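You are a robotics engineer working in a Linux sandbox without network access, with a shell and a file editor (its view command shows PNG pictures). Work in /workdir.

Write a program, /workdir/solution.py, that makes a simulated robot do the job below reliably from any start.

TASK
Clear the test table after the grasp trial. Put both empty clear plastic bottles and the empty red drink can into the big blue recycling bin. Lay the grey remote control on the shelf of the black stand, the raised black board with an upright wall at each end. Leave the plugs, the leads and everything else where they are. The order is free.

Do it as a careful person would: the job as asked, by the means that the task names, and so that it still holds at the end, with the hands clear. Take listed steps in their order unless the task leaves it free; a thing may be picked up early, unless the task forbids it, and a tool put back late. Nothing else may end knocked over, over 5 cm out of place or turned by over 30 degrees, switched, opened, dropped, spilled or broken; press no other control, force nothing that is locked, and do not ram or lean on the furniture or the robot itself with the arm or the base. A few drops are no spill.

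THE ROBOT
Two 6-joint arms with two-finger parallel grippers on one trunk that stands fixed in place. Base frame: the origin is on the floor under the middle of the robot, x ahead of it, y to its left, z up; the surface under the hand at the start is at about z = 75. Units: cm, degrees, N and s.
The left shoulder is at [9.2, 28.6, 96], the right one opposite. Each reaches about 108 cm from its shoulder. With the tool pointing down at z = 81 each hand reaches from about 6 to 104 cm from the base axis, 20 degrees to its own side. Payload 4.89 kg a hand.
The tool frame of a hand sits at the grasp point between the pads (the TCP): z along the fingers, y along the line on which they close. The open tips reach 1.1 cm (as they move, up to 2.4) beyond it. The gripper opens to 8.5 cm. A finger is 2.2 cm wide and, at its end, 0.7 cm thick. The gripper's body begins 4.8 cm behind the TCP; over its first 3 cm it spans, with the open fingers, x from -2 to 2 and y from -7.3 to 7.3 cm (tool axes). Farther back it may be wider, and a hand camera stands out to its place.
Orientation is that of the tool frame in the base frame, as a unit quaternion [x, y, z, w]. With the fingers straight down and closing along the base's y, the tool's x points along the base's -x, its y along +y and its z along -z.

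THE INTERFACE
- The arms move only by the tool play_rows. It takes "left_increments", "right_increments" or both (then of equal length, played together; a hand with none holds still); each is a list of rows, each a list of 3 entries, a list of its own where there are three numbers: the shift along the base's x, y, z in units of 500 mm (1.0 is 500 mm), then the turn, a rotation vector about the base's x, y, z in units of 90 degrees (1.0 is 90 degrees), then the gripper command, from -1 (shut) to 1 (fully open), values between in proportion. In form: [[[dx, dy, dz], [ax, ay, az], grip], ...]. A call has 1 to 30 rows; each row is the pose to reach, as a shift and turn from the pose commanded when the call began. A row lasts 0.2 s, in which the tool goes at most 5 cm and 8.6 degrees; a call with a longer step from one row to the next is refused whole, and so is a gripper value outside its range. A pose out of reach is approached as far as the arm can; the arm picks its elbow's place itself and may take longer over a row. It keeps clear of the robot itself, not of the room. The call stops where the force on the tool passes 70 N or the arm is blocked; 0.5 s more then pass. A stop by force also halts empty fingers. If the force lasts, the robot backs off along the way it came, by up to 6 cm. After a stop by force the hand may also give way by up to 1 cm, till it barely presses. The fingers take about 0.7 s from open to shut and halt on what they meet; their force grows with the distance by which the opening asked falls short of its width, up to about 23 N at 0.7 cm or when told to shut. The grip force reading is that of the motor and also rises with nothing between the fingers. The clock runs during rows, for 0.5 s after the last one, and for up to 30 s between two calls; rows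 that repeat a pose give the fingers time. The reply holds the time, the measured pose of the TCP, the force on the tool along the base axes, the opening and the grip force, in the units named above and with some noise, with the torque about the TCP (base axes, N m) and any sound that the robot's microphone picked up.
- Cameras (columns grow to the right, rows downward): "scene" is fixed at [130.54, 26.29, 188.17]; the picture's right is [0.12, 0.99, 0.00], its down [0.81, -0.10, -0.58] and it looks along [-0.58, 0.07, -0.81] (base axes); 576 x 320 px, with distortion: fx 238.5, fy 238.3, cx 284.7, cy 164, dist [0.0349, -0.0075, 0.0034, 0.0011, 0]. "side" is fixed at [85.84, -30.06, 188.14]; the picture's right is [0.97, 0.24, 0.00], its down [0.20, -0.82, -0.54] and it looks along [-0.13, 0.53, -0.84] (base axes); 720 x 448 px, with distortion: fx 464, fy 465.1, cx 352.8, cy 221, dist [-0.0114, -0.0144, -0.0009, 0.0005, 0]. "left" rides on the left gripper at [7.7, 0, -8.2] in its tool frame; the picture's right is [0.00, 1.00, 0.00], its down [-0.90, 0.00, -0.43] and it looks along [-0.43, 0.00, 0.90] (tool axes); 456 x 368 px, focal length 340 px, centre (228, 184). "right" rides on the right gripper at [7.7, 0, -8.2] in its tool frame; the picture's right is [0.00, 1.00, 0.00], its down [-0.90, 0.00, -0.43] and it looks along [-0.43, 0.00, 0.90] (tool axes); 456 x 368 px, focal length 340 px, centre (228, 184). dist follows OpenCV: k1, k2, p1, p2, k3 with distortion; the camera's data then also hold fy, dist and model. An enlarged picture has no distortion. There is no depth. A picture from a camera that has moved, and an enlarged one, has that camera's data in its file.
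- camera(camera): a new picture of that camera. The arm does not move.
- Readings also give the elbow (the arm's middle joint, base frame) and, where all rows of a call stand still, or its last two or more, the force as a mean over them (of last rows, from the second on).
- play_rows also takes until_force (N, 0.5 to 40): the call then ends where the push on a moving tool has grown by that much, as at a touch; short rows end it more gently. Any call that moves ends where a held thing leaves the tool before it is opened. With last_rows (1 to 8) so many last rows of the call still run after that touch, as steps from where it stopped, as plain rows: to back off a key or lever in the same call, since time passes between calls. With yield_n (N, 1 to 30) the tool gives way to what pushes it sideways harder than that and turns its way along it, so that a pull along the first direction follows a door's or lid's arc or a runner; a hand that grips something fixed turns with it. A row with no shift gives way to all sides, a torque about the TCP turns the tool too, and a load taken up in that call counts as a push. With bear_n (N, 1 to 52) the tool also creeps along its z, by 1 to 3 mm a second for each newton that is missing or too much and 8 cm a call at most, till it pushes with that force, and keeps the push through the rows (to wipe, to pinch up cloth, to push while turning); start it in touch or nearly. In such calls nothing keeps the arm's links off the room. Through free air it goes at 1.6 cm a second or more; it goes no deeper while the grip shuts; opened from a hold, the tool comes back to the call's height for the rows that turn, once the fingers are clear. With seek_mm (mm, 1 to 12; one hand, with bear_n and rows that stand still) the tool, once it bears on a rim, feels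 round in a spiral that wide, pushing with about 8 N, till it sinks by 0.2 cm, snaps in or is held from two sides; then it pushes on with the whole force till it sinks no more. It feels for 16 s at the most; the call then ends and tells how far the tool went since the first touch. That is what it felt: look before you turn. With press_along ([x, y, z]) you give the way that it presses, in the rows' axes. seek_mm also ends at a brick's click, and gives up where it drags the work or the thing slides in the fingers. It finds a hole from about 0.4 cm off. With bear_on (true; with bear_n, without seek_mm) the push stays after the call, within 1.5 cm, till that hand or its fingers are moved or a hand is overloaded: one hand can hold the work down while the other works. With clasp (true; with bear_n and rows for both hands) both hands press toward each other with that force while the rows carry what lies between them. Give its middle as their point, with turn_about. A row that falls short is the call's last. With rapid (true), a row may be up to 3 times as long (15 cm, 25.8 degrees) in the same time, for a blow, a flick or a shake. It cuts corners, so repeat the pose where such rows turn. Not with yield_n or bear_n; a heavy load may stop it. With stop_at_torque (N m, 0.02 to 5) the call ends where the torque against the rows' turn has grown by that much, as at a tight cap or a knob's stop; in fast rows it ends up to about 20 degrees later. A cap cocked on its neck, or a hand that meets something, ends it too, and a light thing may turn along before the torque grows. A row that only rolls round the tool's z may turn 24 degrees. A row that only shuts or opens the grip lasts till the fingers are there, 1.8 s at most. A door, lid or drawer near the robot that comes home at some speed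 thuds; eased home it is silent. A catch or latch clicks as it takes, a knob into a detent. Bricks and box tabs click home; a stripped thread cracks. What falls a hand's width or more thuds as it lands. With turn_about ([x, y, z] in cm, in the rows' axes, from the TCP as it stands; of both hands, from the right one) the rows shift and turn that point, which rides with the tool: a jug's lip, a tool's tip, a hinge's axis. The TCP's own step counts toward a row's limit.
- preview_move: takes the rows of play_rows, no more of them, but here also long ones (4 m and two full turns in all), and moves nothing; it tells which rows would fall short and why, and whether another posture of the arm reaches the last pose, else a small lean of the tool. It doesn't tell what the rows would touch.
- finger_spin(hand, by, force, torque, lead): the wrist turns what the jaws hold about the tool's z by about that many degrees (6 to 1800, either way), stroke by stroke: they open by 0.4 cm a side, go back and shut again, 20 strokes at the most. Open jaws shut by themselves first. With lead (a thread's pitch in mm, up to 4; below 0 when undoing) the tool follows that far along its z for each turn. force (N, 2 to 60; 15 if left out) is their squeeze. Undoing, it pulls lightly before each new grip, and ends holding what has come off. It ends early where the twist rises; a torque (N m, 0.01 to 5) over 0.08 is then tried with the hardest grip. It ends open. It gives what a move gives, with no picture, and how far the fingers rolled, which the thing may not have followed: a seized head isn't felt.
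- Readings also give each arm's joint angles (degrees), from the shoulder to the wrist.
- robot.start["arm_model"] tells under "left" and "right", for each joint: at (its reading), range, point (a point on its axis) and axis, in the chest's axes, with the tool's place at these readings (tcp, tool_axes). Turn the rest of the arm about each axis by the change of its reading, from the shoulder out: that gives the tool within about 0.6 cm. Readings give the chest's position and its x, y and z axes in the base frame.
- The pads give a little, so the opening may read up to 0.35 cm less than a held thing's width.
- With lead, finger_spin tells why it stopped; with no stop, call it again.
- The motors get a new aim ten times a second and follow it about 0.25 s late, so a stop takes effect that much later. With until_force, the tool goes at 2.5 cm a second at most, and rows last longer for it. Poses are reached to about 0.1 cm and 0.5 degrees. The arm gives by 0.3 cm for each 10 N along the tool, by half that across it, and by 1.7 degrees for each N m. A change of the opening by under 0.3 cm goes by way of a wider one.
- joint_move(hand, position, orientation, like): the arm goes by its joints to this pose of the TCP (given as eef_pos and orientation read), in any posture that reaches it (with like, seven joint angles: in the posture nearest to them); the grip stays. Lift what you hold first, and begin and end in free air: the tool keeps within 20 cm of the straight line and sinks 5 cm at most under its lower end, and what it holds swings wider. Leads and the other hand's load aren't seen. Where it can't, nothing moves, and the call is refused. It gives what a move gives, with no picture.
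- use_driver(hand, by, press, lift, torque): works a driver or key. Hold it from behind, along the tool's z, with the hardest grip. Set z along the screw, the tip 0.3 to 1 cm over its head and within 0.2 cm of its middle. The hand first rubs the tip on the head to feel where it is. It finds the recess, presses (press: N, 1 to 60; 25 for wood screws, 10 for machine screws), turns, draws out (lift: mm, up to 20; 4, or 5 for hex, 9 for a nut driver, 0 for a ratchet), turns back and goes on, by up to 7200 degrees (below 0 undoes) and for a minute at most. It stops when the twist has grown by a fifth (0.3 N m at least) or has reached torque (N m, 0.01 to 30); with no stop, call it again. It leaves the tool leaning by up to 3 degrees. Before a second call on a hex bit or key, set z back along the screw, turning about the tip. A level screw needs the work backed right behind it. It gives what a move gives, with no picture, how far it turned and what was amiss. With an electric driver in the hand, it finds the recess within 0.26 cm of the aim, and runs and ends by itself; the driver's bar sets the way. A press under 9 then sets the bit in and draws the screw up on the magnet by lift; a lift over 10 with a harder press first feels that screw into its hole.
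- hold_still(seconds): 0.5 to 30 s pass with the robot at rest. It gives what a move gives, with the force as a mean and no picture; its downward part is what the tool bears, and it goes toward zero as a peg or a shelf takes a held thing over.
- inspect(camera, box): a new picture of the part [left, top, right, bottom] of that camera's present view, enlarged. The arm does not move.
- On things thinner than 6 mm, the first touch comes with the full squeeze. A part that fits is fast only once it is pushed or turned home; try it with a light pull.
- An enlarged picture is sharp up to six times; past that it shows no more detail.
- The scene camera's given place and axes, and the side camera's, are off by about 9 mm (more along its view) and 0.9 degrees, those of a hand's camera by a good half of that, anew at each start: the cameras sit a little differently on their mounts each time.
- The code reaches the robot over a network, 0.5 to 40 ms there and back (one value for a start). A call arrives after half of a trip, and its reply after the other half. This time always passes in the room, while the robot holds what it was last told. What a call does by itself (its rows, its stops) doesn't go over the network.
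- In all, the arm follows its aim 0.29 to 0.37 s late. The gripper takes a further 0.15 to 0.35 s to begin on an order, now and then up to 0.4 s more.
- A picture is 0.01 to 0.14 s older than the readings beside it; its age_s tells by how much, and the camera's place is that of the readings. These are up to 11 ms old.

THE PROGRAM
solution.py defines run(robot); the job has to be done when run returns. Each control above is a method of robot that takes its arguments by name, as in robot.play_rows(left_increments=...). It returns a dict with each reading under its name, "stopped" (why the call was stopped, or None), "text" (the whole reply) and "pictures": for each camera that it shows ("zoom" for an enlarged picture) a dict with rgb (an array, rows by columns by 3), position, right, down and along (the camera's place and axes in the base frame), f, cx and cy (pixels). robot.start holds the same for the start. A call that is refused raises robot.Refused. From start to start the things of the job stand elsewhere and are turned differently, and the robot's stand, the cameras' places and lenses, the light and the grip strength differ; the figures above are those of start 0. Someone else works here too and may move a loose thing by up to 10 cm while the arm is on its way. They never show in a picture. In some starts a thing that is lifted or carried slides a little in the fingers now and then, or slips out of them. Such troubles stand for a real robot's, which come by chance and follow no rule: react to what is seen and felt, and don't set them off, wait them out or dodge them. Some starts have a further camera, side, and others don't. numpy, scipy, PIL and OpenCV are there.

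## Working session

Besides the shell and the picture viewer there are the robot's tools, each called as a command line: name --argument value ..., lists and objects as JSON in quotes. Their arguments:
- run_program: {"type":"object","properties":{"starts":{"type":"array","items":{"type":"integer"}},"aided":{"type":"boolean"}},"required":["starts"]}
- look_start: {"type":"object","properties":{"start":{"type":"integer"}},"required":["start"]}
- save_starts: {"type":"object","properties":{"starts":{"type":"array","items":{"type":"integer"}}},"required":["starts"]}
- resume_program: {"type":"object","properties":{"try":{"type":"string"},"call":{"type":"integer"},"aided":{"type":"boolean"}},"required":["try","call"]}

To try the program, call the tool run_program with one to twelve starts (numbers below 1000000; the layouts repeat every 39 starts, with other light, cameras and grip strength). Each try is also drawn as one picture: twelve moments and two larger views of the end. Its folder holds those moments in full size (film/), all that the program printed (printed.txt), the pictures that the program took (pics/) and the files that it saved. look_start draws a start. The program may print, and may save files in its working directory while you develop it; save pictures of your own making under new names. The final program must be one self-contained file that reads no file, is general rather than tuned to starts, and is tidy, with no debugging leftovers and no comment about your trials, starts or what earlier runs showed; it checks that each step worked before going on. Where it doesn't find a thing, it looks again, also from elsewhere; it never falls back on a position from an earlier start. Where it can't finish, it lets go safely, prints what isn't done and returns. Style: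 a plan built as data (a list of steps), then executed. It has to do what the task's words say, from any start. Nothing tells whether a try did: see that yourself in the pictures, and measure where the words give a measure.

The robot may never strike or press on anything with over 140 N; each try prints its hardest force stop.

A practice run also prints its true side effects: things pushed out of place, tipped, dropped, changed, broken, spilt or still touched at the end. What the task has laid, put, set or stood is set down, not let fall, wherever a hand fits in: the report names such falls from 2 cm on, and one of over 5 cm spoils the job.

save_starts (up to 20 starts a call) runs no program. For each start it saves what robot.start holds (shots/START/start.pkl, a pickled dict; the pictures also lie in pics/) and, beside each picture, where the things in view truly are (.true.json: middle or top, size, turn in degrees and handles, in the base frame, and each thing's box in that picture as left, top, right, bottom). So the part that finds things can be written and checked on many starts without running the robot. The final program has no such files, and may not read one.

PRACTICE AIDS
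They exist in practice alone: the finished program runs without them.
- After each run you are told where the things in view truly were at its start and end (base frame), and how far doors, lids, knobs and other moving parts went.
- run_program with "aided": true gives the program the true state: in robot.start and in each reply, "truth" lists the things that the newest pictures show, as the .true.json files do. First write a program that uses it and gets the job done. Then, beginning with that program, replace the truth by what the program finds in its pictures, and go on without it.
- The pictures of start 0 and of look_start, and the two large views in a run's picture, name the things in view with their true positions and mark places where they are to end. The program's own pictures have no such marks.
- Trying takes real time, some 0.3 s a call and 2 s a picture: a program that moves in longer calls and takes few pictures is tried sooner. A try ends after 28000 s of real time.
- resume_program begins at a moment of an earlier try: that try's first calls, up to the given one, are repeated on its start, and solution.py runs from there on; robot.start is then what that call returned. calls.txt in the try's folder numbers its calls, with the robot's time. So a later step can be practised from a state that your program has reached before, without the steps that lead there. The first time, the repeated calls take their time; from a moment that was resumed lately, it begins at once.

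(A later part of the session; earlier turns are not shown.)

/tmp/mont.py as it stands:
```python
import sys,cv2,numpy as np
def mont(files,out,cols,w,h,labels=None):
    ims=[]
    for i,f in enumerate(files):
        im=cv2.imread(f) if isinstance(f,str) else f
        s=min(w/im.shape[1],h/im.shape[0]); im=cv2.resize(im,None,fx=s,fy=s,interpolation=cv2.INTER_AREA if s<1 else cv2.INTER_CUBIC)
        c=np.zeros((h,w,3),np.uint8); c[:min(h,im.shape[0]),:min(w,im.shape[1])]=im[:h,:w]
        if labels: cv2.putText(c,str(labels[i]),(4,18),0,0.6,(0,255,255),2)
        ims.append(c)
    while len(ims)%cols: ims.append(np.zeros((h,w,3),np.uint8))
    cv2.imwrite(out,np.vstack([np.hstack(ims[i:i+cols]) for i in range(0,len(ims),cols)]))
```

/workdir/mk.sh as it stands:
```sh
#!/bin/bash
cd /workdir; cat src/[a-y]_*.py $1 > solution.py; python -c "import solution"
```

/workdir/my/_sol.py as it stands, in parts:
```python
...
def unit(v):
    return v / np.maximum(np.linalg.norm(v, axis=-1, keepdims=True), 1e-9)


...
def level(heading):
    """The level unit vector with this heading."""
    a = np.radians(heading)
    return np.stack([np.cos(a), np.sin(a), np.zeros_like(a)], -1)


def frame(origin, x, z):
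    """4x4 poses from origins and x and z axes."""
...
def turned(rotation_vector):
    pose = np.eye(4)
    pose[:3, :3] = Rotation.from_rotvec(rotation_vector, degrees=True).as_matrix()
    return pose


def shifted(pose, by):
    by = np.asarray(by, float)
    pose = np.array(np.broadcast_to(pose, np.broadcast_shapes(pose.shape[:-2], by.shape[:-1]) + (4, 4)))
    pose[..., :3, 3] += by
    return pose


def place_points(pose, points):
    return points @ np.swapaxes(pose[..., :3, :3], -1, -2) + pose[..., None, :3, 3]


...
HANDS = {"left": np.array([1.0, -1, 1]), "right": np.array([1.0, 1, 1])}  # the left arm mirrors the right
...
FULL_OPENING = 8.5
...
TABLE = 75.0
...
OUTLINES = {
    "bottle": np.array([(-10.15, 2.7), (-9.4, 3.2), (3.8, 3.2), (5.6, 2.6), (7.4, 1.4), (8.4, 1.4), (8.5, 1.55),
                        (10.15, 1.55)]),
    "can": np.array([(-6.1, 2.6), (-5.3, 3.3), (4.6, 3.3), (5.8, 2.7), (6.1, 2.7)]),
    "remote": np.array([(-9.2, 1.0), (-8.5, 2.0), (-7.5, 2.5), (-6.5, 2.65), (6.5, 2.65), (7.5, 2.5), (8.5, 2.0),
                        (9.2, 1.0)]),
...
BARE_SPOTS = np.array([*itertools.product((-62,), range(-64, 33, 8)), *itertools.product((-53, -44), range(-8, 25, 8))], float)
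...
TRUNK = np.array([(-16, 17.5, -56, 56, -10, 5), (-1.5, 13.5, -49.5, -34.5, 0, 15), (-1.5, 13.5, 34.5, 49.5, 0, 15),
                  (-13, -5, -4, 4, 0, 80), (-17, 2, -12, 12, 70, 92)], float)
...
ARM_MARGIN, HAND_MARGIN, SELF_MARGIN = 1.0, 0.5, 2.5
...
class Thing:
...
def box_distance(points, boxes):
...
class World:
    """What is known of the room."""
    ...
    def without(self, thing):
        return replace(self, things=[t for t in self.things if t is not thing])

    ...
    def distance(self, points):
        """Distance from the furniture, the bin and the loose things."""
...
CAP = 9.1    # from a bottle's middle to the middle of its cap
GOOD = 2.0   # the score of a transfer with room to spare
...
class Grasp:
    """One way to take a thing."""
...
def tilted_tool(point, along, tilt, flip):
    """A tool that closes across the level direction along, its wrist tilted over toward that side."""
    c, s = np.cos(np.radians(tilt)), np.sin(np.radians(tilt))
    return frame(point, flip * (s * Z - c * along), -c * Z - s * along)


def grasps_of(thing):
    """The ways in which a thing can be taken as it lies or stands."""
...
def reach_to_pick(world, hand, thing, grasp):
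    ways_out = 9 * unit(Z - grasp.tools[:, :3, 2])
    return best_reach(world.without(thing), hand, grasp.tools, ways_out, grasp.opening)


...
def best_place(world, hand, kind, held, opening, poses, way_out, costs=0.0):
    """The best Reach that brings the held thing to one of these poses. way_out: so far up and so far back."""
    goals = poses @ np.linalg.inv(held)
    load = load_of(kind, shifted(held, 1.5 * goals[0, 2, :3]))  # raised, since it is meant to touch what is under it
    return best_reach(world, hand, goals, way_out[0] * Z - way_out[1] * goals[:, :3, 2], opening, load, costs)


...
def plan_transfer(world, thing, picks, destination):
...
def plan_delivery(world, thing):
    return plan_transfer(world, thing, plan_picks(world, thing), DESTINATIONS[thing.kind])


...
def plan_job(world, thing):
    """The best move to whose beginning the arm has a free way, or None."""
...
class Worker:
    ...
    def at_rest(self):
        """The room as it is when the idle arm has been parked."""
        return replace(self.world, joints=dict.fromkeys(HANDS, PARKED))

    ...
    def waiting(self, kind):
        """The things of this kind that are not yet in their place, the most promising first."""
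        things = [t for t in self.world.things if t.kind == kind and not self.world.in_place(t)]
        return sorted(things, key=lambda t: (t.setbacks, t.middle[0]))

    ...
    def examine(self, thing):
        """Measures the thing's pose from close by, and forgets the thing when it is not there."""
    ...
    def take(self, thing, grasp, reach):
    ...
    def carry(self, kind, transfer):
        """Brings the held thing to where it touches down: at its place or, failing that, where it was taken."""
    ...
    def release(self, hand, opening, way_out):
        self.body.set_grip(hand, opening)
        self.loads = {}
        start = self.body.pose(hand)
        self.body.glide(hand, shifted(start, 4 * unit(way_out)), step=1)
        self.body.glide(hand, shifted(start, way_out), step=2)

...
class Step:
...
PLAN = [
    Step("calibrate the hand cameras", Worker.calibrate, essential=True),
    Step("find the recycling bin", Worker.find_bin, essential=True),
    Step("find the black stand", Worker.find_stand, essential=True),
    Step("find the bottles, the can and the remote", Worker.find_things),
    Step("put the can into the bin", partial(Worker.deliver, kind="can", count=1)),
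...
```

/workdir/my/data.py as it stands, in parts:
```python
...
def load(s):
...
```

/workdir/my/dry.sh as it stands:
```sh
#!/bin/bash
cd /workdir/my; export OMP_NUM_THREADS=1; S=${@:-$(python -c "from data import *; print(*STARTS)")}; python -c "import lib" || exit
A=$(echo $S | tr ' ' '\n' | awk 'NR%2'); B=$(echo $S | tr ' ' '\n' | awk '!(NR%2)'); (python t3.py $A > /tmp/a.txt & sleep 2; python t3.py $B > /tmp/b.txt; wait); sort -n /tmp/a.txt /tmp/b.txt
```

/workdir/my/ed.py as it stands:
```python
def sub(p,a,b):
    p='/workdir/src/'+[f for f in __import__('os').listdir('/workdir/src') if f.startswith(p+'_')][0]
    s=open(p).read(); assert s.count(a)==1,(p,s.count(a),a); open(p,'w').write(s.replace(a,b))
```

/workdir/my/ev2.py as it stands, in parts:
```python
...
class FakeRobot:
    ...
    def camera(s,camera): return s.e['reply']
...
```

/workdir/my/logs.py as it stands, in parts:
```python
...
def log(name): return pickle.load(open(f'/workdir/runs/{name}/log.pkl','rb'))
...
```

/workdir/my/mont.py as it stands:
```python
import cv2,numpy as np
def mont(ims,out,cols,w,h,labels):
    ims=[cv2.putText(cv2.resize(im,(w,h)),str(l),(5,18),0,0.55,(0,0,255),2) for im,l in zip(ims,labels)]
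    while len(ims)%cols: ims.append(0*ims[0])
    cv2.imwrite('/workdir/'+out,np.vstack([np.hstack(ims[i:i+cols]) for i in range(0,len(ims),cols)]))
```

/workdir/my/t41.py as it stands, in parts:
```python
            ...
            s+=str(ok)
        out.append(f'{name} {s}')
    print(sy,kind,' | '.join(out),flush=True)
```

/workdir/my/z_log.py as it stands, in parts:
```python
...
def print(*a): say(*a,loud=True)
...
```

```bash
cd /workdir && time timeout 560 my/dry.sh 2>&1 | cut -c1-200 | tail -45
```

```text
0 l t24 o3 2.1 1.8 | RELAY[35.  7.] l t 0 o9 2.4 2.3 | l t12 o10 2.4 2.3 | RELAY[53. 47.] l t15 o9 2.2 1.9 | l t12 o10 2.4 2.3 | BIN l 29>55 | swing l t33 -3.9 | l t24 o1 2.4 2.3 | back True 11
1 l t24 o3 2.4 1.8 | RELAY[ 35. -25.] r t 0 o9 2.3 2.3 | l t12 o10 2.4 2.3 | r t44 o10 1.8 2.1 | swing r t40 -3.6 | r t32 o3 2.1 1.7 9
3 l t24 o3 2.4 1.8 | RELAY[ 35. -17.] r t 0 o9 2.3 2.3 | r t12 o10 2.4 2.3 | r t44 o10 1.8 2.1 | swing r t25 -3.4 | r t24 o-1 2.3 1.5 9
4 l t24 o3 2.2 1.7 | RELAY[ 35. -25.] r t 0 o9 2.3 2.3 | l t12 o10 2.4 2.3 | r t44 o10 1.8 2.2 | swing r t25 -3.4 | r t32 o-1 2.2 1.3 11
5 r t24 o3 2.2 1.9 | RELAY[ 35. -25.] r t 0 o9 2.3 2.3 | l t12 o10 2.4 2.2 | r t44 o10 1.8 1.1 | swing r t33 -3.5 | r t24 o-1 2.3 1.5 11
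6 BIN l 28>2 | l t24 o3 2.2 1.8 | RELAY[35. 23.] l t 0 o9 2.4 2.3 | r t12 o10 2.4 2.1 | l t44 o10 2.2 1.8 | BIN l 2>-24 | l t40 o-3 1.5 2.1 | back True 11
7 BIN l 28>2 | l t24 o3 2.4 1.8 | RELAY[35. 23.] l t 0 o9 2.4 2.3 | r t12 o10 2.4 2.1 | l t44 o10 2.2 1.8 | BIN l 2>-24 | swing l t46 -4.7 | l t24 o-1 1.6 2.3 | back True 13
8 r t24 o3 2.2 1.8 | RELAY[ 35. -25.] r t 0 o9 2.3 2.3 | l t12 o10 2.4 2.2 | r t44 o10 1.8 1.8 | swing r t25 -3.4 | r t24 o1 2.3 1.5 11
9 BIN l 28>2 | l t24 o3 2.2 1.8 | RELAY[ 35. -19.] l t 0 o9 2.4 2.3 | r t12 o10 2.4 2.1 | RELAY[53. 37.] l t 0 o9 2.2 2.3 | l t12 o10 2.4 2.2 | RELAY[53. 37.] r t32 o-6 0.2 2.2 | l t 0 o-0 2.2 2.4 | b
10 l t24 o3 2.4 1.9 | RELAY[ 35. -30.] r t 0 o9 2.3 2.3 | l t12 o10 2.4 2.3 | r t44 o10 2.2 2.2 | swing r t33 -4.4 | r t24 o2 2.4 2.2 13
11 l t24 o3 2.4 2.1 | RELAY[ 35. -38.] r t 0 o9 2.3 2.3 | r t12 o10 2.4 2.1 | BIN r -16>10 | r t44 o10 2.2 2.0 | swing r t15 -3.3 | r t24 o1 2.3 2.2 | back True 19
12 l t24 o3 2.4 1.7 | RELAY[ 35. -30.] r t 0 o9 2.3 2.3 | l t12 o10 2.4 2.3 | r t44 o10 2.2 2.2 | swing r t40 -3.5 | r t24 o1 2.3 2.2 18
13 l t24 o3 2.4 1.6 | RELAY[ 35. -25.] r t 0 o9 2.3 2.3 | l t12 o10 2.4 2.3 | r t44 o10 1.8 2.2 | swing r t25 -3.4 | r t32 o3 2.2 1.7 15
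14 l t24 o3 2.2 1.7 | RELAY[ 35. -25.] r t 0 o9 2.3 2.3 | l t12 o10 2.4 2.3 | r t44 o10 1.8 2.2 | swing r t33 -3.5 | r t24 o-1 2.3 1.5 16
15 l t24 o3 2.4 2.1 | RELAY[ 35. -49.] r t 0 o2 2.3 1.3 | r t12 o10 2.2 2.1 | RELAY[53.  7.] r t 0 o9 1.1 2.3 | r t12 o10 2.4 2.1 | BIN r -25>1 | swing r t33 -3.5 | r t24 o-1 2.3 1.5 | back True 19
16 BIN l 30>4 | l t24 o3 2.3 1.7 | RELAY[35. 31.] l t 0 o9 2.4 2.3 | r t12 o10 2.4 2.3 | RELAY[35. 31.] l t 0 o9 2.2 2.3 | r t12 o10 2.4 2.2 | BIN l 4>-22 | swing l t40 -3.7 | l t24 o1 2.3 2.3 | back 
17 l t24 o3 2.1 1.6 | RELAY[53. 47.] l t28 o9 2.4 2.2 | l t12 o10 2.4 2.3 | l t56 o10 2.2 1.2 | swing l t46 -5.2 | l t24 o2 2.3 2.3 16
18 l t24 o3 2.3 1.6 | RELAY[ 35. -25.] r t 0 o9 2.3 2.3 | l t12 o10 2.4 2.3 | r t44 o10 1.8 2.2 | r t24 o-1 2.4 1.5 15
19 l t24 o3 2.2 1.7 | RELAY[ 35. -25.] r t 0 o9 2.3 2.3 | l t12 o10 2.4 2.3 | r t44 o10 1.8 2.1 | swing r t25 -3.4 | r t24 o-1 2.3 1.5 18
20 l t24 o3 2.3 1.6 | RELAY[ 35. -25.] r t 0 o9 2.3 2.3 | l t12 o10 2.4 2.3 | r t44 o10 1.8 2.2 | r t24 o-1 2.4 1.5 14
21 r t24 o3 2.4 1.9 | RELAY[ 35. -71.] r t15 o2 2.4 2.2 | r t12 o10 2.2 2.3 | RELAY[ 53. -23.] r t 0 o2 2.2 2.3 | r t12 o10 2.4 1.9 | BIN r -49>-75 | swing r t25 -3.4 | r t 8 o0 2.3 2.4 | back True 15
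22 r t24 o3 2.1 1.8 | RELAY[ 35. -22.] r t 0 o9 2.3 2.3 | l t12 o10 2.4 2.2 | r t44 o10 2.2 1.8 | r t24 o-1 2.3 2.2 15
23 l t24 o3 2.4 1.6 | RELAY[ 35. -25.] r t 0 o9 2.3 2.3 | l t12 o10 2.4 2.3 | r t44 o10 1.8 2.2 | swing r t25 -3.4 | r t24 o-1 2.4 1.5 9
24 l t24 o3 2.4 1.8 | RELAY[ 35. -17.] r t 0 o9 2.3 2.3 | l t12 o10 2.4 2.3 | r t44 o10 1.8 2.1 | swing r t33 -3.5 | r t24 o1 2.3 1.5 11
25 l t24 o3 2.4 1.9 | RELAY[ 35. -25.] r t 0 o9 2.3 2.3 | l t12 o10 2.4 2.3 | r t44 o10 1.8 2.1 | swing r t25 -3.4 | r t24 o1 2.3 1.5 9
26 l t24 o3 2.4 1.7 | RELAY[ 35. -25.] r t 0 o9 2.3 2.3 | l t12 o10 2.4 2.3 | r t44 o10 1.8 2.2 | swing r t25 -3.4 | r t32 o1 2.2 1.3 11
27 r t24 o3 2.4 1.6 | RELAY[ 35. -81.] r t15 o2 1.9 2.2 | r t12 o10 2.4 2.3 | RELAY[ 53. -33.] r t 0 o9 2.2 2.3 | r t12 o10 2.4 2.3 | swing r t40 -4.7 | r t32 o3 2.3 2.3 7
28 l t24 o3 2.4 1.6 | RELAY[ 35. -25.] r t 0 o9 2.3 2.3 | l t12 o10 2.4 2.3 | r t44 o10 1.8 2.2 | swing r t15 -3.3 | r t24 o-1 2.3 1.5 16
29 l t24 o3 2.4 1.7 | RELAY[ 35. -25.] r t 0 o9 2.3 2.3 | l t12 o10 2.4 2.3 | r t44 o10 1.8 2.2 | BIN r -5>21 | swing r t40 -3.6 | r t24 o1 2.3 1.5 | back True 13
30 r t24 o3 2.4 1.8 | RELAY[ 35. -81.] r t15 o2 2.1 2.2 | r t12 o10 2.4 2.3 | RELAY[ 53. -33.] r t 0 o9 2.2 2.3 | r t12 o10 2.4 2.3 | BIN r -58>-84 | r t24 o2 2.3 2.3 | back True 8
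31 l t24 o3 2.4 1.8 | RELAY[ 35. -33.] r t 0 o9 2.3 2.3 | l t12 o10 2.4 2.4 | r t44 o10 1.8 2.0 | swing r t15 -3.5 | r t24 o-1 2.3 1.5 13
32 l t24 o3 2.4 1.6 | RELAY[ 35. -17.] r t 0 o9 2.3 2.3 | r t12 o10 2.4 2.2 | r t44 o10 1.8 2.0 | r t24 o-1 2.3 1.5 7
33 RELAY[53. 37.] r t24 o3 2.4 2.4 | l t24 o3 2.1 1.4 | RELAY[53. 37.] l t15 o9 2.4 2.2 | l t12 o10 2.4 2.3 | l t56 o10 1.7 1.2 | swing l t46 -4.4 | l t16 o4 1.5 2.4 10
34 l t24 o3 2.4 1.8 | RELAY[ 35. -30.] r t 0 o9 2.3 2.3 | l t12 o10 2.4 2.3 | r t44 o10 2.2 2.2 | swing r t25 -3.7 | r t40 o3 2.0 2.0 11
36 l t24 o3 2.1 1.7 | RELAY[35. 23.] l t 0 o9 2.4 2.3 | l t12 o10 2.4 2.3 | l t56 o10 2.2 1.2 | swing l t33 -3.9 | l t24 o1 2.4 2.3 8
37 l t24 o3 2.4 1.9 | RELAY[ 35. -33.] r t 0 o9 2.3 2.3 | r t12 o10 2.4 2.2 | r t44 o10 1.8 2.0 | BIN r -10>16 | swing r t25 -3.4 | r t24 o-1 2.3 1.5 | back True 11
38 l t24 o3 2.3 1.9 | RELAY[ 35. -33.] r t 0 o9 2.3 2.3 | r t12 o10 2.4 2.1 | r t44 o10 1.8 2.0 | BIN r -10>16 | swing r t25 -3.4 | r t32 o-3 2.2 1.7 | back True 12
real	4m8.926s
user	7m22.866s
sys	0m31.037s
```

```bash
cd /workdir && for d in runs/022_*; do echo == $d; grep -v '^ *$' $d/printed.txt | cut -c1-150 | head -24; done; ls runs/022_start1 | head -20; cat my/pm.py
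```

```text
== runs/022_start1
63 p20 the can seems to have been moved; trying again
87 p24 the can slipped out of the fingers; trying again
92 p24 DROP can [ 49.  16. 101.]
125 p28 the can slipped out of the fingers; trying again
283 p40 DROP bottle [ 43. -27.  98.]
283 p40 the bottle slipped out of the fingers; trying again
501 p58 DROP remote [ 94. -10. 107.]
501 p58 the remote slipped out of the fingers; trying again
696 p93 search remote[54.8,-47.7,76.0]173 err 55.1 -49d t17
715 p97 the remote is not where it was seen; trying again
934 p137 Not done: lay the remote on the shelf (the remote is not to be seen)
== runs/022_start17
91 p21 DROP can [39. 81. 96.]
91 p21 the can slipped out of the fingers; trying again
353 p38 DROP bottle [ 46.  -2. 100.]
353 p38 the bottle slipped out of the fingers; trying again
683 p76 DROP remote [98. 10. 91.]
683 p76 the remote slipped out of the fingers; trying again
889 p97 the bottle is out of reach; trying again
909 p100 the bottle is out of reach; trying again
929 p103 the bottle is out of reach; trying again
950 p106 the bottle is out of reach; trying again
969 p109 the bottle is out of reach; trying again
988 p112 the bottle is out of reach; trying again
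1013 p115 the bottle is out of reach; trying again
1033 p118 the bottle is out of reach; trying again
1053 p121 the bottle is out of reach; trying again
1071 p124 the bottle is out of reach; trying again
1092 p127 the bottle is out of reach; trying again
1113 p130 the bottle is out of reach; trying again
1122 p130 Not done: put the other bottle into the bin (the bottle is out of reach)
== runs/022_start23
85 p23 DROP can [60. 32. 94.]
85 p23 the can slipped out of the fingers; trying again
104 p27 the can is out of reach; trying again
124 p30 the can is out of reach; trying again
146 p33 the can is out of reach; trying again
167 p36 the can is out of reach; trying again
190 p39 the can is out of reach; trying again
213 p42 the can is out of reach; trying again
267 p45 DROP bottle [ 38. -31.  99.]
267 p45 the bottle slipped out of the fingers; trying again
554 p67 DROP remote [ 92.  -3. 110.]
554 p67 the remote slipped out of the fingers; trying again
638 p83 the remote is not where it was seen; trying again
767 p106 the can is out of reach; trying again
787 p109 the can is out of reach; trying again
806 p112 the can is out of reach; trying again
825 p115 the can is out of reach; trying again
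845 p118 the can is out of reach; trying again
865 p121 the can is out of reach; trying again
1005 p144 the can is out of reach; trying again
1025 p147 the can is out of reach; trying again
1045 p150 the can is out of reach; trying again
1063 p153 the can is out of reach; trying again
1082 p156 the can is out of reach; trying again
== runs/022_start24
118 p26 DROP can [55. 30. 96.]
118 p26 the can slipped out of the fingers; trying again
184 p33 the can seems to have been moved; trying again
292 p42 DROP bottle [ 53. -30. 100.]
292 p42 the bottle slipped out of the fingers; trying again
555 p75 DROP remote [ 97. -20.  99.]
555 p75 the remote slipped out of the fingers; trying again
886 p121 Not done: put the other bottle into the bin (the bottle is not to be seen)
== runs/022_start27
67 p21 the can seems to have been moved; trying again
91 p23 DROP can [ 57. -37. 107.]
91 p23 the can slipped out of the fingers; trying again
229 p35 DROP bottle [ 62. -76.  91.]
229 p35 the bottle slipped out of the fingers; trying again
499 p59 DROP remote [101. -42. 108.]
499 p59 the remote slipped out of the fingers; trying again
610 p69 takeover True right [ 51.  35. 108.] 23.1 5.36
708 p73 All is done.
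== runs/022_start3
67 p19 search remote[102.1,-27.2,76.0]83 err 0.4 -0d t0 | bottle[83.3,-19.6,78.2]-110 err 0.3 1d t90 | bottle[69.8,-34.8,78.2]148 err 0.4 -0d t90 | ca
80 p22 exam can[118.4,-0.4,78.3]64 err 58.4 33d t0
86 p23 the can is out of reach; trying again
99 p25 exam can[117.9,-0.5,78.3]77 err 58.0 47d t0
106 p26 the can is out of reach; trying again
121 p28 exam can[117.7,-1.6,78.3]76 err 58.3 46d t0
130 p29 the can is out of reach; trying again
144 p31 exam can[117.7,-1.6,78.3]76 err 58.3 46d t0
153 p32 the can is out of reach; trying again
167 p34 exam can[117.4,-1.4,78.3]82 err 58.0 51d t0
176 p35 the can is out of reach; trying again
190 p37 exam can[117.3,-1.4,78.3]85 err 57.9 54d t0
199 p38 the can is out of reach; trying again
241 p41 DROP bottle [ 48. -20.  97.]
241 p41 the bottle slipped out of the fingers; trying again
329 p48 search remote[102.1,-27.2,76.0]83 err 0.4 -0d t0 | can[117.3,-1.4,78.3]85 err 57.9 54d t0 | bottle[45.9,-1.5,78.2]-134 err 0.4 1d t90
583 p68 DROP remote [ 86.  -1. 111.]
583 p68 the remote slipped out of the fingers; trying again
650 p80 search can[117.3,-1.4,78.3]85 err 57.9 54d t0 | remote[89.4,-15.2,76.0]60 err 0.7 -1d t2
677 p84 the remote is not where it was seen; trying again
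738 p95 search can[117.3,-1.4,78.3]85 err 57.9 54d t0 | remote[88.6,-15.4,76.0]60 err 0.1 -1d t2
766 p99 the remote is not where it was seen; trying again
789 p106 search can[117.3,-1.4,78.3]85 err 57.9 54d t0 | remote[115.9,105.6,76.0]89 err 124.1 27d t2
789 p107 the remote is not where it was seen; trying again
calls.txt
eyes.pkl
film
film.png
log.pkl
pics
printed.txt
solution.py
trace.txt
import sys,cv2,numpy as np,glob
run=sys.argv[1]; ims=[]
for n in sys.argv[2:]:
    f=glob.glob(f'/workdir/runs/{run}/pics/{n}*.png')[0]; im=cv2.imread(f); im=cv2.resize(im,(420,339)); cv2.putText(im,f.split('/')[-1],(5,18),0,0.6,(0,0,255),2); ims.append(im)
while len(ims)%3: ims.append(0*ims[0])
cv2.imwrite('/workdir/m.png',np.vstack([np.hstack(ims[i:i+3]) for i in range(0,len(ims),3)]))
```

```bash
cd /workdir && grep -n "exam\|stand" runs/022_start17/trace.txt | tail -14 | cut -c1-140; grep -n "exam\|stand" runs/022_start23/trace.txt | head -6 | cut -c1-140; python my/pm.py 022_start17 097 100 103 && cp m.png my/m1.png; python my/pm.py 022_start23 027 030 033 && python -c "
import cv2,numpy as np
cv2.imwrite('/workdir/m.png',np.vstack([cv2.imread('/workdir/my/m1.png'),cv2.imread('/workdir/m.png')]))"
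```

```text
37:696 p79 exam remote[98.4,10.2,76.0]-5 err 0.0 0d t0
39:740 p81 exam remote[95.0,52.2,101.6]12 err 0.1 0d t0
43:881 p96 exam bottle[22.3,-18.9,78.2]117 err 0.1 179d t90
46:900 p99 exam bottle[22.3,-18.9,78.2]117 err 0.1 179d t90
49:921 p102 exam bottle[22.3,-18.9,78.2]117 err 0.1 179d t90
52:941 p105 exam bottle[22.3,-18.9,78.2]117 err 0.1 179d t90
55:961 p108 exam bottle[22.4,-18.9,78.2]117 err 0.1 179d t90
58:980 p111 exam bottle[22.3,-18.9,78.2]117 err 0.1 179d t90
61:1003 p114 exam bottle[22.2,-19.0,78.2]117 err 0.1 180d t90
64:1024 p117 exam bottle[22.3,-18.9,78.2]117 err 0.1 179d t90
67:1044 p120 exam bottle[22.3,-18.9,78.2]117 err 0.1 179d t90
70:1064 p123 exam bottle[22.4,-18.9,78.2]117 err 0.1 179d t90
73:1083 p126 exam bottle[22.4,-18.9,78.2]117 err 0.1 179d t90
76:1105 p129 exam bottle[22.4,-18.9,78.2]117 err 0.1 179d t90
2:44 p16 stand [97.4 15.6] 0.0 0.62
4:64 p22 exam can[61.3,35.3,81.1]S err 0.4 0d t0
9:96 p26 exam can[73.8,34.7,78.3]13 err 0.3 1d t90
12:116 p29 exam can[73.7,34.6,78.3]12 err 0.2 -1d t90
15:138 p32 exam can[73.7,34.6,78.3]12 err 0.2 -1d t90
18:160 p35 exam can[73.7,34.6,78.3]12 err 0.2 -1d t90Traceback (most recent call last):
  File "/workdir/my/pm.py", line 4, in <module>
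    f=glob.glob(f'/workdir/runs/{run}/pics/{n}*.png')[0]; im=cv2.imread(f); im=cv2.resize(im,(420,339)); cv2.putText(im,f.split('/')[-1],(5,18),0,0.6,(0,0,255),2); ims.append(im)
      ~~~~~~~~~~~~~~~~~~~~~~~~~~~~~~~~~~~~~~~~~~~~~~~^^^
IndexError: list index out of range
Traceback (most recent call last):
  File "/workdir/my/pm.py", line 4, in <module>
    f=glob.glob(f'/workdir/runs/{run}/pics/{n}*.png')[0]; im=cv2.imread(f); im=cv2.resize(im,(420,339)); cv2.putText(im,f.split('/')[-1],(5,18),0,0.6,(0,0,255),2); ims.append(im)
      ~~~~~~~~~~~~~~~~~~~~~~~~~~~~~~~~~~~~~~~~~~~~~~~^^^
IndexError: list index out of range
```

```bash
cd /workdir && ls runs/022_start17/pics | head -8; ls runs/022_start17/pics | wc -l; cat my/logs.py; cat > my/lm.py <<'E'
import sys,cv2,numpy as np,pickle
ims=[]
for spec in sys.argv[1:]:
    run,nums=spec.split(':'); L=pickle.load(open(f'/workdir/runs/{run}/log.pkl','rb'))
    for n in nums.split(','):
        e=L[int(n)-1]; im=cv2.resize(e['reply']['pictures'][e['cam']]['rgb'][...,::-1].copy(),(456,368)); cv2.putText(im,f"{run} {n} {e['note']}",(5,18),0,0.5,(0,0,255),2); ims.append(im)
while len(ims)%3: ims.append(0*ims[0])
cv2.imwrite('/workdir/m.png',np.vstack([np.hstack(ims[i:i+3]) for i in range(0,len(ims),3)]))
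E
python my/lm.py 022_start17:95,96,99 022_start23:25,26,29
```

```text
000_left.json
000_left.png
000_right.json
000_right.png
000_scene.json
000_scene.png
000_side.json
000_side.png
268
import pickle,glob,numpy as np
from mont import mont
def log(name): return pickle.load(open(f'/workdir/runs/{name}/log.pkl','rb'))
def pic(e): return e['reply']['pictures'][e['cam']]
def show(name,idx,out='m.png',cols=4,w=456,h=368):
    L=log(name); mont([pic(L[i-1])['rgb'][...,::-1].copy() for i in idx],out,cols,w,h,[f"{i} {L[i-1]['cam']} {L[i-1]['note']}" for i in idx])
```

View /workdir/m.png

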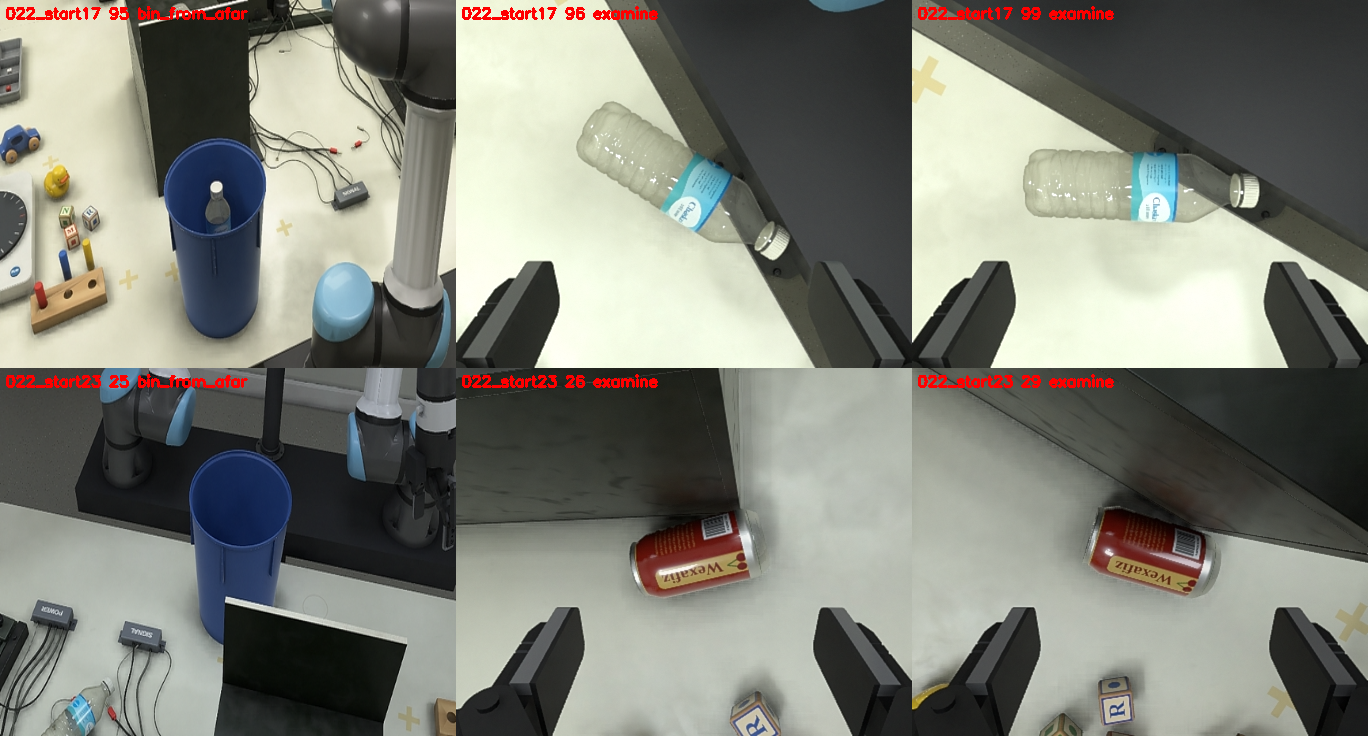

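```bash
cd /workdir && cp -r src my/src_before_rescue && cat > my/e50.py <<'E'
from ed import sub
sub('d','''def load_of(kind, held):''','''def awkward_grasps(thing):
    """More ways to take a bottle or can that has rolled against something: anywhere along it, and from aslant."""
    holds = [(-7, 6.4), (-3, 6.4), (1.5, 6.4), (CAP, 3.1)] if thing.kind == "bottle" else [(-3.8, 6.6), (0, 6.6), (3.5, 6.6)]
    rolls = np.array([turned(roll * thing.axis) for roll in (0, -15, 15, -28, 28, -38, 38)])
    grasps = []
    for (point, width), tilt, flip in itertools.product(holds, (0, -25, 25, -45, 45), (1, -1)):
        tool = tilted_tool(point * thing.axis, thing.axis, tilt, flip)
        tools = shifted(rolls @ shifted(tool, -0.8 * tool[:3, 2]), thing.middle)
        cost = abs(point) / 15 + abs(tilt) / 100
        grasps.append(Grasp(np.linalg.inv(tools[0]) @ thing.pose, width, width + 1.3, cost, tools))
    return grasps


def load_of(kind, held):''')
sub('d','''    ways_out = 9 * unit(Z - grasp.tools[:, :3, 2])
''','''    _, across, ahead = grasp.tools[:, :3, :3].transpose(2, 0, 1)
    ways_out = 9 * unit(Z - across[:, 2:] * across - ahead)  # up and back, but never toward one of the pads
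''')
sub('d','''DESTINATIONS = {''','''def reach_to_lay(world, hand, kind, held, width, spot, tried=()):
    """How to lay a bottle or the can on its side on this spot of the table."""
    poses = frame(np.r_[spot, TABLE + OUTLINES[kind][:, 1].max()], level(np.arange(0, 360, 10.0)), Z)
    return best_place(world, hand, kind, held, FULL_OPENING, poses, (5, 3))


DESTINATIONS = {''')
sub('d','''def plan_picks(world, thing):
    """The (grasp, reach) pairs with which the thing can be taken, the best first."""
    picks = [(grasp, reach_to_pick(world, hand, thing, grasp)) for grasp in grasps_of(thing) for hand in HANDS]''',
'''def plan_picks(world, thing, grasps=grasps_of):
    """The (grasp, reach) pairs with which the thing can be taken, the best first."""
    picks = [(grasp, reach_to_pick(world, hand, thing, grasp)) for grasp in grasps(thing) for hand in HANDS]''')
sub('d','''def plan_relay(world, thing, picks):
    """A transfer to a bare spot of the table from which the thing is easy to deliver, or None."""
    spots = place_points(world.stand, np.c_[BARE_SPOTS, np.zeros(len(BARE_SPOTS))])
    rest = world.without(thing)
    spots = spots[rest.distance(spots + 6 * Z) > (13 if thing.kind == "remote" else 9)]
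    ways = np.linalg.norm(spots - thing.middle, axis=1) + 0.5 * np.linalg.norm(spots[:, :2] - world.bin, axis=1)
    for spot in spots[np.argsort(ways)]:
        relay = plan_transfer(world, thing, picks[:12], partial(reach_onto_table, spot=spot[:2]))
        if relay and relay.score > min(GOOD, picks[0][1].score - picks[0][0].cost + 1):
            onward = plan_delivery(rest, Thing(thing.kind, relay.place.goal @ relay.grasp.held))
            if onward and onward.score > GOOD:
                return relay
    return None
''','''def bare_spots(world, thing, room):
    """The bare spots of the table with this much room around them, those on the thing's way to the bin first."""
    spots = place_points(world.stand, np.c_[BARE_SPOTS, np.zeros(len(BARE_SPOTS))])
    spots = spots[world.without(thing).distance(spots + 6 * Z) > room]
    ways = np.linalg.norm(spots - thing.middle, axis=1) + 0.5 * np.linalg.norm(spots[:, :2] - world.bin, axis=1)
    return spots[np.argsort(ways), :2]


def plan_relay(world, thing, picks):
    """A transfer to a bare spot of the table from which the thing is easy to deliver, or None."""
    for spot in bare_spots(world, thing, 13 if thing.kind == "remote" else 9):
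        relay = plan_transfer(world, thing, picks[:12], partial(reach_onto_table, spot=spot))
        if relay and relay.score > min(GOOD, picks[0][1].score - picks[0][0].cost + 1):
            onward = plan_delivery(world.without(thing), Thing(thing.kind, relay.place.goal @ relay.grasp.held))
            if onward and onward.score > GOOD:
                return relay
    return None


def plan_rescue(world, thing):
    """A transfer that takes a lying bottle or can in any way at all and lays it on a bare spot, or None."""
    picks = plan_picks(world, thing, awkward_grasps)
    for spot in bare_spots(world, thing, 13):
        rescue = plan_transfer(world, thing, picks[:12], partial(reach_to_lay, spot=spot))
        if rescue and rescue.place.score > GOOD:
            return rescue
    return None
''')
sub('d','''    return picks and plan_relay(world, thing, picks) or direct
''','''    move = picks and plan_relay(world, thing, picks) or direct
    stuck = not move and world.leeway and thing.kind != "remote" and not thing.standing
    return plan_rescue(world, thing) if stuck else move
''')
sub('b','''        to_trunk = np.where(outer, box_distance((points - TABLE * Z).astype(np.float32), TRUNK) - radii - SELF_MARGIN, 99)
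        return np.concatenate([room, to_idle, to_own, to_trunk], 1).min(1)''','''        to_trunk = box_distance((points - TABLE * Z).astype(np.float32), TRUNK) - radii - np.where(loose, SELF_MARGIN, 0.3)
        return np.concatenate([room, to_idle, to_own, np.where(outer, to_trunk, 99)], 1).min(1)''')
sub('b','''        room -= np.r_[np.full(len(link_radii), ARM_MARGIN), margins]
''','''        margins = np.r_[np.full(len(link_radii), ARM_MARGIN), margins]
        room -= margins
''')
sub('b','''np.where(loose, SELF_MARGIN, 0.3)''','''SELF_MARGIN * margins''')
E
cd my && python e50.py && cat > t42.py <<'E'
from lib import *
import sys,time
for sy,by in ((14.8,-2),(54.8,59)):
  w=World(stand=frame([96.8,sy,TABLE],X,Z),bin=np.array([33.,by]),leeway=4)
  for kind in ('can','bottle'):
    r=3.3; out=[]; t0=time.time()
    cases={'plate-':lambda g:((17.5+r+g,-25),90),'plate+':lambda g:((17.5+r+g,25),90),'plateS':lambda g:((17.5+r+g,-42),90),'near':lambda g:((96.8-27-r-g,sy),90),'left':lambda g:((96.8-15,sy+15+r+g),0),
           'bin':lambda g:((33+10+r+g,by),90),'binS':lambda g:((33,by-10-r-g),0),'rails':lambda g:((96.8-35,sy-71+r+g),0)}
    for name,f in cases.items():
        s=''
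        for g in (0,1,2,3):
            (x,y),yaw=f(g); ok=0
            for a in (yaw,yaw+180):
                t=Thing(kind,frame((x,y,TABLE+r),level(float(a)),Z)); ok+=bool(plan_picks(replace(w,things=[t]),t,awkward_grasps))
            s+=str(ok)
        out.append(f'{name} {s}')
    print(sy,kind,' | '.join(out),round(time.time()-t0),flush=True)
for sy,by,t in ((55.0,59,Thing('bottle',frame((22.3,-18.9,78.2),level(117.),Z))),(15.6,-2,Thing('can',frame((73.7,34.6,78.3),level(12.),Z)))):
    w=World(stand=frame([97.4,sy,TABLE],X,Z),bin=np.array([33.,by]),leeway=4,things=[t]); t0=time.time()
    m=plan_job(w,t); print(t.kind,m and (m.pick.hand,m.pick.score,m.place.score,m.pick.goal[:3,2].round(2),np.linalg.inv(m.grasp.held)[:3,3].round(1),m.destination),time.time()-t0)
E
OMP_NUM_THREADS=1 timeout 500 python -u t42.py
```

```text
14.8 can plate- 2222 | plate+ 2222 | plateS 2222 | near 0222 | left 0222 | bin 0122 | binS 0222 | rails 0222 12
14.8 bottle plate- 2222 | plate+ 2222 | plateS 2222 | near 1222 | left 2222 | bin 2222 | binS 2222 | rails 2222 17
54.8 can plate- 2222 | plate+ 2222 | plateS 2222 | near 0000 | left 0022 | bin 0022 | binS 0222 | rails 0222 12
54.8 bottle plate- 2222 | plate+ 2222 | plateS 2222 | near 0222 | left 0122 | bin 2222 | binS 2222 | rails 2222 19
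bottle ('right', np.float64(2.1894141840380175), np.float64(2.395811489834063), array([-0.23, -0.12, -0.97]), array([-3. , -0. ,  0.8]), functools.partial(<function reach_to_lay at 0x7f80da9976a0>, spot=array([35.4, 31. ]))) 0.4678335189819336
can ('left', np.float64(0.16924930855436146), np.float64(2.3905140697151706), array([ 0.13, -0.6 , -0.79]), array([3.5, 0. , 0.8]), functools.partial(<function reach_to_lay at 0x7f80da9976a0>, spot=array([53.4, 23.6]))) 0.35549187660217285
```

```bash
cd /workdir/my && python - <<'E'
from ed import sub
sub('b','SELF_MARGIN * margins','np.where(margins, SELF_MARGIN, 0.3)')
E
OMP_NUM_THREADS=1 timeout 500 python -u t42.py; cd ..; head -3 runs/022_start23/calls.txt | cut -c1-200; awk '{print}' runs/022_start23/calls.txt | grep -n -E " (9[0-9]|10[0-9])\.[0-9]" | cut -c1-120 | head; grep -E " (38[0-9]|39[0-9]|37[0-9])\.[0-9]" runs/022_start17/calls.txt | cut -c1-120 | head; sed -n 1,42p runs/022_start17/trace.txt | cut -c1-130 | tail -28
```

```text
14.8 can plate- 2222 | plate+ 2222 | plateS 2222 | near 0222 | left 0222 | bin 0122 | binS 0222 | rails 0222 11
14.8 bottle plate- 2222 | plate+ 2222 | plateS 2222 | near 1222 | left 2222 | bin 2222 | binS 2222 | rails 2222 16
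54.8 can plate- 2222 | plate+ 2222 | plateS 2222 | near 0000 | left 0022 | bin 0022 | binS 0222 | rails 0222 11
54.8 bottle plate- 2222 | plate+ 2222 | plateS 2222 | near 0222 | left 0122 | bin 2222 | binS 2222 | rails 2222 16
bottle ('left', np.float64(2.3853400747529623), np.float64(2.2432307425312024), array([-0.23, -0.12, -0.97]), array([-7. , -0. ,  0.8]), functools.partial(<function reach_to_lay at 0x7fad49b17600>, spot=array([35.4, 31. ]))) 0.6873795986175537
can ('left', np.float64(0.16924930855436146), np.float64(2.3905140697151706), array([ 0.13, -0.6 , -0.79]), array([3.5, 0. , 0.8]), functools.partial(<function reach_to_lay at 0x7fad49b17600>, spot=array([53.4, 23.6]))) 0.325045108795166
1 3.3 s play_rows
2 6.5 s play_rows
3 8.7 s play_rows
54:54 95.9 s play_rows
55:55 95.9 s camera
56:56 103.6 s play_rows
57:57 103.6 s camera
58:58 109.3 s inspect
131 371.9 s play_rows
132 371.9 s camera
133 375.9 s play_rows
134 377.8 s play_rows
135 379.3 s play_rows
136 380.9 s play_rows
137 387.6 s play_rows
138 393.1 s play_rows
139 394.2 s play_rows
140 395.7 s play_rows
256 p32   direct l t24 2.4 1.7
319 p35 bin[31.1,14.7,75.0]S err 0.0 0d t0
325 p37 exam bottle[69.3,5.1,78.2]149 err 0.1 0d t90
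325 p37   relay l t0 2.4 2.3
353 p38 DROP bottle [ 46.  -2. 100.]
353 p38 the bottle slipped out of the fingers; trying again
358 p40 exam bottle[83.2,20.2,78.2]-110 err 0.1 0d t90
364 p41 bin[31.2,14.8,75.0]S err 0.1 0d t0
407 p43 bin[33.0,-11.0,75.0]S err 0.2 0d t0
417 p45 exam bottle[83.2,20.2,78.2]-110 err 0.1 0d t90
417 p45   direct l t44 2.2 2.0
484 p48 bin[33.0,-11.1,75.0]S err 0.1 0d t0
540 p59 bin[33.0,-11.0,75.0]S err 0.2 0d t0
617 p70 bin[33.0,-11.0,75.0]S err 0.2 0d t0
617 p70 search remote[104.7,9.0,76.0]58 err 0.1 0d t0
629 p72 exam remote[104.6,9.1,76.0]57 err 0.1 -0d t0
629 p72   swing l -4.9
660 p75 exam remote[102.7,13.5,76.0]7 err 0.1 -0d t0
660 p75   direct l t32 2.4 2.2
683 p76 DROP remote [98. 10. 91.]
683 p76 the remote slipped out of the fingers; trying again
687 p77 search remote[98.3,10.4,76.0]-6 err 0.2 -0d t0
696 p79 exam remote[98.4,10.2,76.0]-5 err 0.0 0d t0
696 p79   direct l t16 2.4 2.4
740 p81 exam remote[95.0,52.2,101.6]12 err 0.1 0d t0
747 p82 bin[33.1,-11.0,75.0]S err 0.2 0d t0
812 p84 bin[37.4,59.4,75.0]S err 0.1 0d t0
876 p94 search remote[95.0,52.2,101.6]12 err 0.1 0d t0 | bottle[22.4,-18.9,78.2]117 err 0.2 180d t90
```

```bash
cd /workdir && cat > my/z_resume.py <<'E'

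_run2=run
def run(robot):
    start=dict(robot.start); pics=dict(start.get('pictures',{}))
    for cam in ('scene','left','right'):
        r=robot.camera(camera=cam); pics.update(r['pictures']); start.update({k:v for k,v in r.items() if k!='pictures'})
    start['pictures']=pics; robot.start=start
    _run2(robot)
E
cat > my/z_only_can.py <<'E'

WANTED={"can":1}
PLAN[:]=[s for s in PLAN if not any(w in s.aim for w in ('put one','put the other','lay the'))]
E
cat > my/z_only_bottle.py <<'E'

WANTED={"bottle":1}
PLAN[:]=[s for s in PLAN if not any(w in s.aim for w in ('put the can','put the other','lay the'))]
E
./mk.sh "my/z_log.py my/z_only_can.py my/z_resume.py"; tail -3 runs/022_start17/calls.txt; sed -n 50,56p runs/022_start23/calls.txt
```

```text
383 1112.6 s play_rows
384 1112.6 s camera
385 1122.0 s play_rows
50 85.1 s play_rows
51 88.2 s play_rows
52 88.2 s camera
53 88.9 s inspect
54 95.9 s play_rows
55 95.9 s camera
56 103.6 s play_rows
```

resume_program --try "022_start23" --call 55 --aided true

```text
start 23: the program ran to its end; ended at 312 s after 97 calls; force stops 0; side effects: none; picture: runs/023_start23/film.png
truly, at the start (base frame, cm): water bottle middle [69.4, -34.9, 78.1], turned -121.0 degrees; recycling bin middle [34.4, -3.1, 88.5], turned -99.0 degrees; water bottle middle [83.1, -19.7, 78.1], turned -21.0 degrees; drink can middle [61.0, 35.0, 81.1], turned -47.0 degrees; remote control middle [102.0, -26.9, 75.9], turned -50.0 degrees; black stand shelf top [96.8, 14.8, 100.6], turned -90.0 degrees
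truly, at the end (base frame, cm): water bottle middle [69.4, -34.9, 78.1], turned -121.0 degrees; recycling bin middle [34.4, -3.1, 88.5], turned -99.0 degrees; water bottle middle [83.1, -19.7, 78.1], turned -21.0 degrees; drink can middle [30.1, -4.4, 81.5], turned 119.0 degrees; remote control middle [102.0, -26.9, 75.9], turned -50.0 degrees; black stand shelf top [96.8, 14.8, 100.6], turned -90.0 degrees
truly, parts that move: turntable run button slides from 0 (shut) to 2 (open) mm: -0 at the start, -0 to -0 on the way, -0 at the end; turntable platter turns from 0 (shut) to 360 (open) degrees: 0 at the start, 0 to 0 on the way, 0 at the end; remote power button slides from 0 (shut) to 1 (open) mm: -0 at the start, -0 to -0 on the way, -0 at the end; remote page four button slides from 0 (shut) to 1 (open) mm: -0 at the start, -0 to -0 on the way, -0 at the end; remote page two button slides from 0 (shut) to 1 (open) mm: -0 at the start, -0 to -0 on the way, -0 at the end; remote page three button slides from 0 (shut) to 1 (open) mm: -0 at the start, -0 to -0 on the way, -0 at the end; remote dimmer button slides from 0 (shut) to 1 (open) mm: -0 at the start, -0 to -0 on the way, -0 at the end; remote page one button slides from 0 (shut) to 1 (open) mm: -0 at the start, -0 to -0 on the way, -0 at the end
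312 p35 All is done.
```

```bash
cd /workdir && cut -c1-140 runs/023_start23/trace.txt; ./mk.sh "my/z_log.py my/z_only_bottle.py my/z_resume.py"
```

```text
126 p11 bin[34.5,-3.2,75.0]S err 0.1 0d t0
140 p16 stand [97.4 15.6] 0.0 0.59
201 p27 search can[73.3,41.5,78.3]31 err 0.5 -0d t90
205 p29 exam can[73.3,41.3,78.3]31 err 0.3 -1d t90
205 p29   relay l t15 1.6 2.4
219 p30 STOP stopped in row 2 (left hand): the held thing left the tool; the commanded pose is now the measured o
247 p32 exam can[53.7,31.8,81.1]S err 0.4 0d t180
247 p32   direct l t24 2.4 1.6
304 p35 bin[33.9,-3.2,75.0]S err 0.5 0d t0
312 p35 All is done.
```

resume_program --try "022_start17" --call 385 --aided true

```text
start 17: the program ran to its end; ended at 886 s after 3 calls; force stops 2, the hardest at 108 N; side effects: recycling was pushed out of place; picture: runs/024_start17/film.png
truly, at the start (base frame, cm): water bottle middle [69.4, 5.1, 78.1], turned -121.0 degrees; recycling bin middle [36.1, 59.1, 88.5], turned 66.0 degrees; water bottle middle [83.1, 20.3, 78.1], turned -21.0 degrees; drink can middle [40.9, 80.6, 81.1], turned 176.0 degrees; remote control middle [104.7, 9.1, 75.9], turned -122.0 degrees; black stand shelf top [96.8, 54.8, 100.6], turned -90.0 degrees
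truly, at the end (base frame, cm): water bottle middle [43.0, -3.8, 78.1], turned 152.0 degrees; recycling bin middle [30.7, 0.9, 88.5], turned 70.0 degrees; water bottle middle [81.8, 21.2, 78.1], turned -21.0 degrees; drink can middle [26.6, 97.3, 78.2], turned 1.0 degrees; remote control middle [104.7, 9.1, 75.9], turned -122.0 degrees; black stand shelf top [96.8, 54.8, 100.6], turned -90.0 degrees; hanging white cable middle [89.1, -26.1, 104.2]; arm supply main switch middle [57.1, -44.4, 87.4], turned to 0.0 degrees (shut 0.0, open 90.0); hub cable middle [105.4, -27.6, 114.7]; arm supply start button middle [56.5, -49.6, 86.6], slid to -0.0 (shut 0.0, open 0.2); red stop knob middle [55.9, -54.7, 88.9], slid to 0.0 (shut 0.0, open 0.6); tape measure middle [81.8, -32.2, 84.2], turned -90.0 degrees
truly, parts that move: turntable run button slides from 0 (shut) to 2 (open) mm: -0 at the start, -0 to -0 on the way, -0 at the end; rail carriage slides from 0 (shut) to 90 (open) mm: 0 at the start, 0 to 0 on the way, 0 at the end; turntable platter turns from 0 (shut) to 360 (open) degrees: 0 at the start, 0 to 0 on the way, 0 at the end; remote power button slides from 0 (shut) to 1 (open) mm: -0 at the start, -0 to -0 on the way, -0 at the end; arm supply main switch turns from 0 (shut) to 90 (open) degrees: 0 at the start, 0 to 0 on the way, 0 at the end; red stop knob slides from 0 (shut) to 6 (open) mm: 0 at the start, 0 to 0 on the way, 0 at the end; arm supply start button slides from 0 (shut) to 2 (open) mm: -0 at the start, -0 to -0 on the way, -0 at the end
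886 p0 Not done: calibrate the hand cameras (there is no free way)
886 p0 Not done: find the recycling bin (not begun)
886 p0 Not done: find the black stand (not begun)
886 p0 Not done: find the bottles, the can and the remote (not begun)
886 p0 Not done: put one bottle into the bin (not begun)
886 p0 Not done: leave the bin where it belongs (not begun)
886 p0 Not done: bring the hands clear (not begun)
```

```bash
cd /workdir && cat > my/z_wall.py <<'E'

def park_bottles(s):
    sy=s.world.stand[1,3]; sx=s.world.stand[0,3]; by=s.world.bin[1]
    far=by-28 if by>-20 else by+28
    goals=[((21.6,far),90),((sx-27-3.3-1.0,sy-2),90)]
    for t,(spot,yaw) in zip(s.waiting('bottle'),goals):
        s.examine(t)
        def dest(world,hand,kind,held,width,tried=()):
            poses=frame(np.r_[spot,TABLE+3.2],level(np.array([yaw,yaw+180.,yaw+5,yaw+175])),Z)
            rolls=np.array([turned(r*X) for r in (0,-15,15,-28,28,-38,38)])
            return best_place(world,hand,kind,held,width+1.3,(poses[:,None]@rolls).reshape(-1,4,4),(4,6))
        m=plan_transfer(s.at_rest(),t,plan_picks(s.at_rest(),t,awkward_grasps),dest)
        print('WALL',spot,bool(m))
        if m:
            s.take(t,m.grasp,m.pick); reach=s.carry('bottle',m); s.release(reach.hand,reach.opening,-8*reach.goal[:3,2])
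            p=reach.goal@m.grasp.held; s.world.things.append(Thing('bottle',frame(p[:3,3],p[:3,0],Z)))
def desc(p):
    if not p: return 'none'
    if isinstance(p,Swing): return f'swing {p.pick.hand[0]} {p.pick.score:.1f}'
    return (p.destination.func.__name__+' ' if isinstance(p.destination,partial) else 'direct ')+f"{p.pick.hand[0]} t{np.degrees(np.arccos(-p.pick.goal[2,2])):.0f} y{p.pick.goal[2,1]:.2f} o{np.linalg.inv(p.grasp.held)[0,3]:.0f} {p.pick.score:.1f} {p.place.score:.1f}"
PLAN.insert(5,Step('wall',park_bottles))
E
./mk.sh "my/z_log.py my/z_wall.py"
```

```text
(no output)
```

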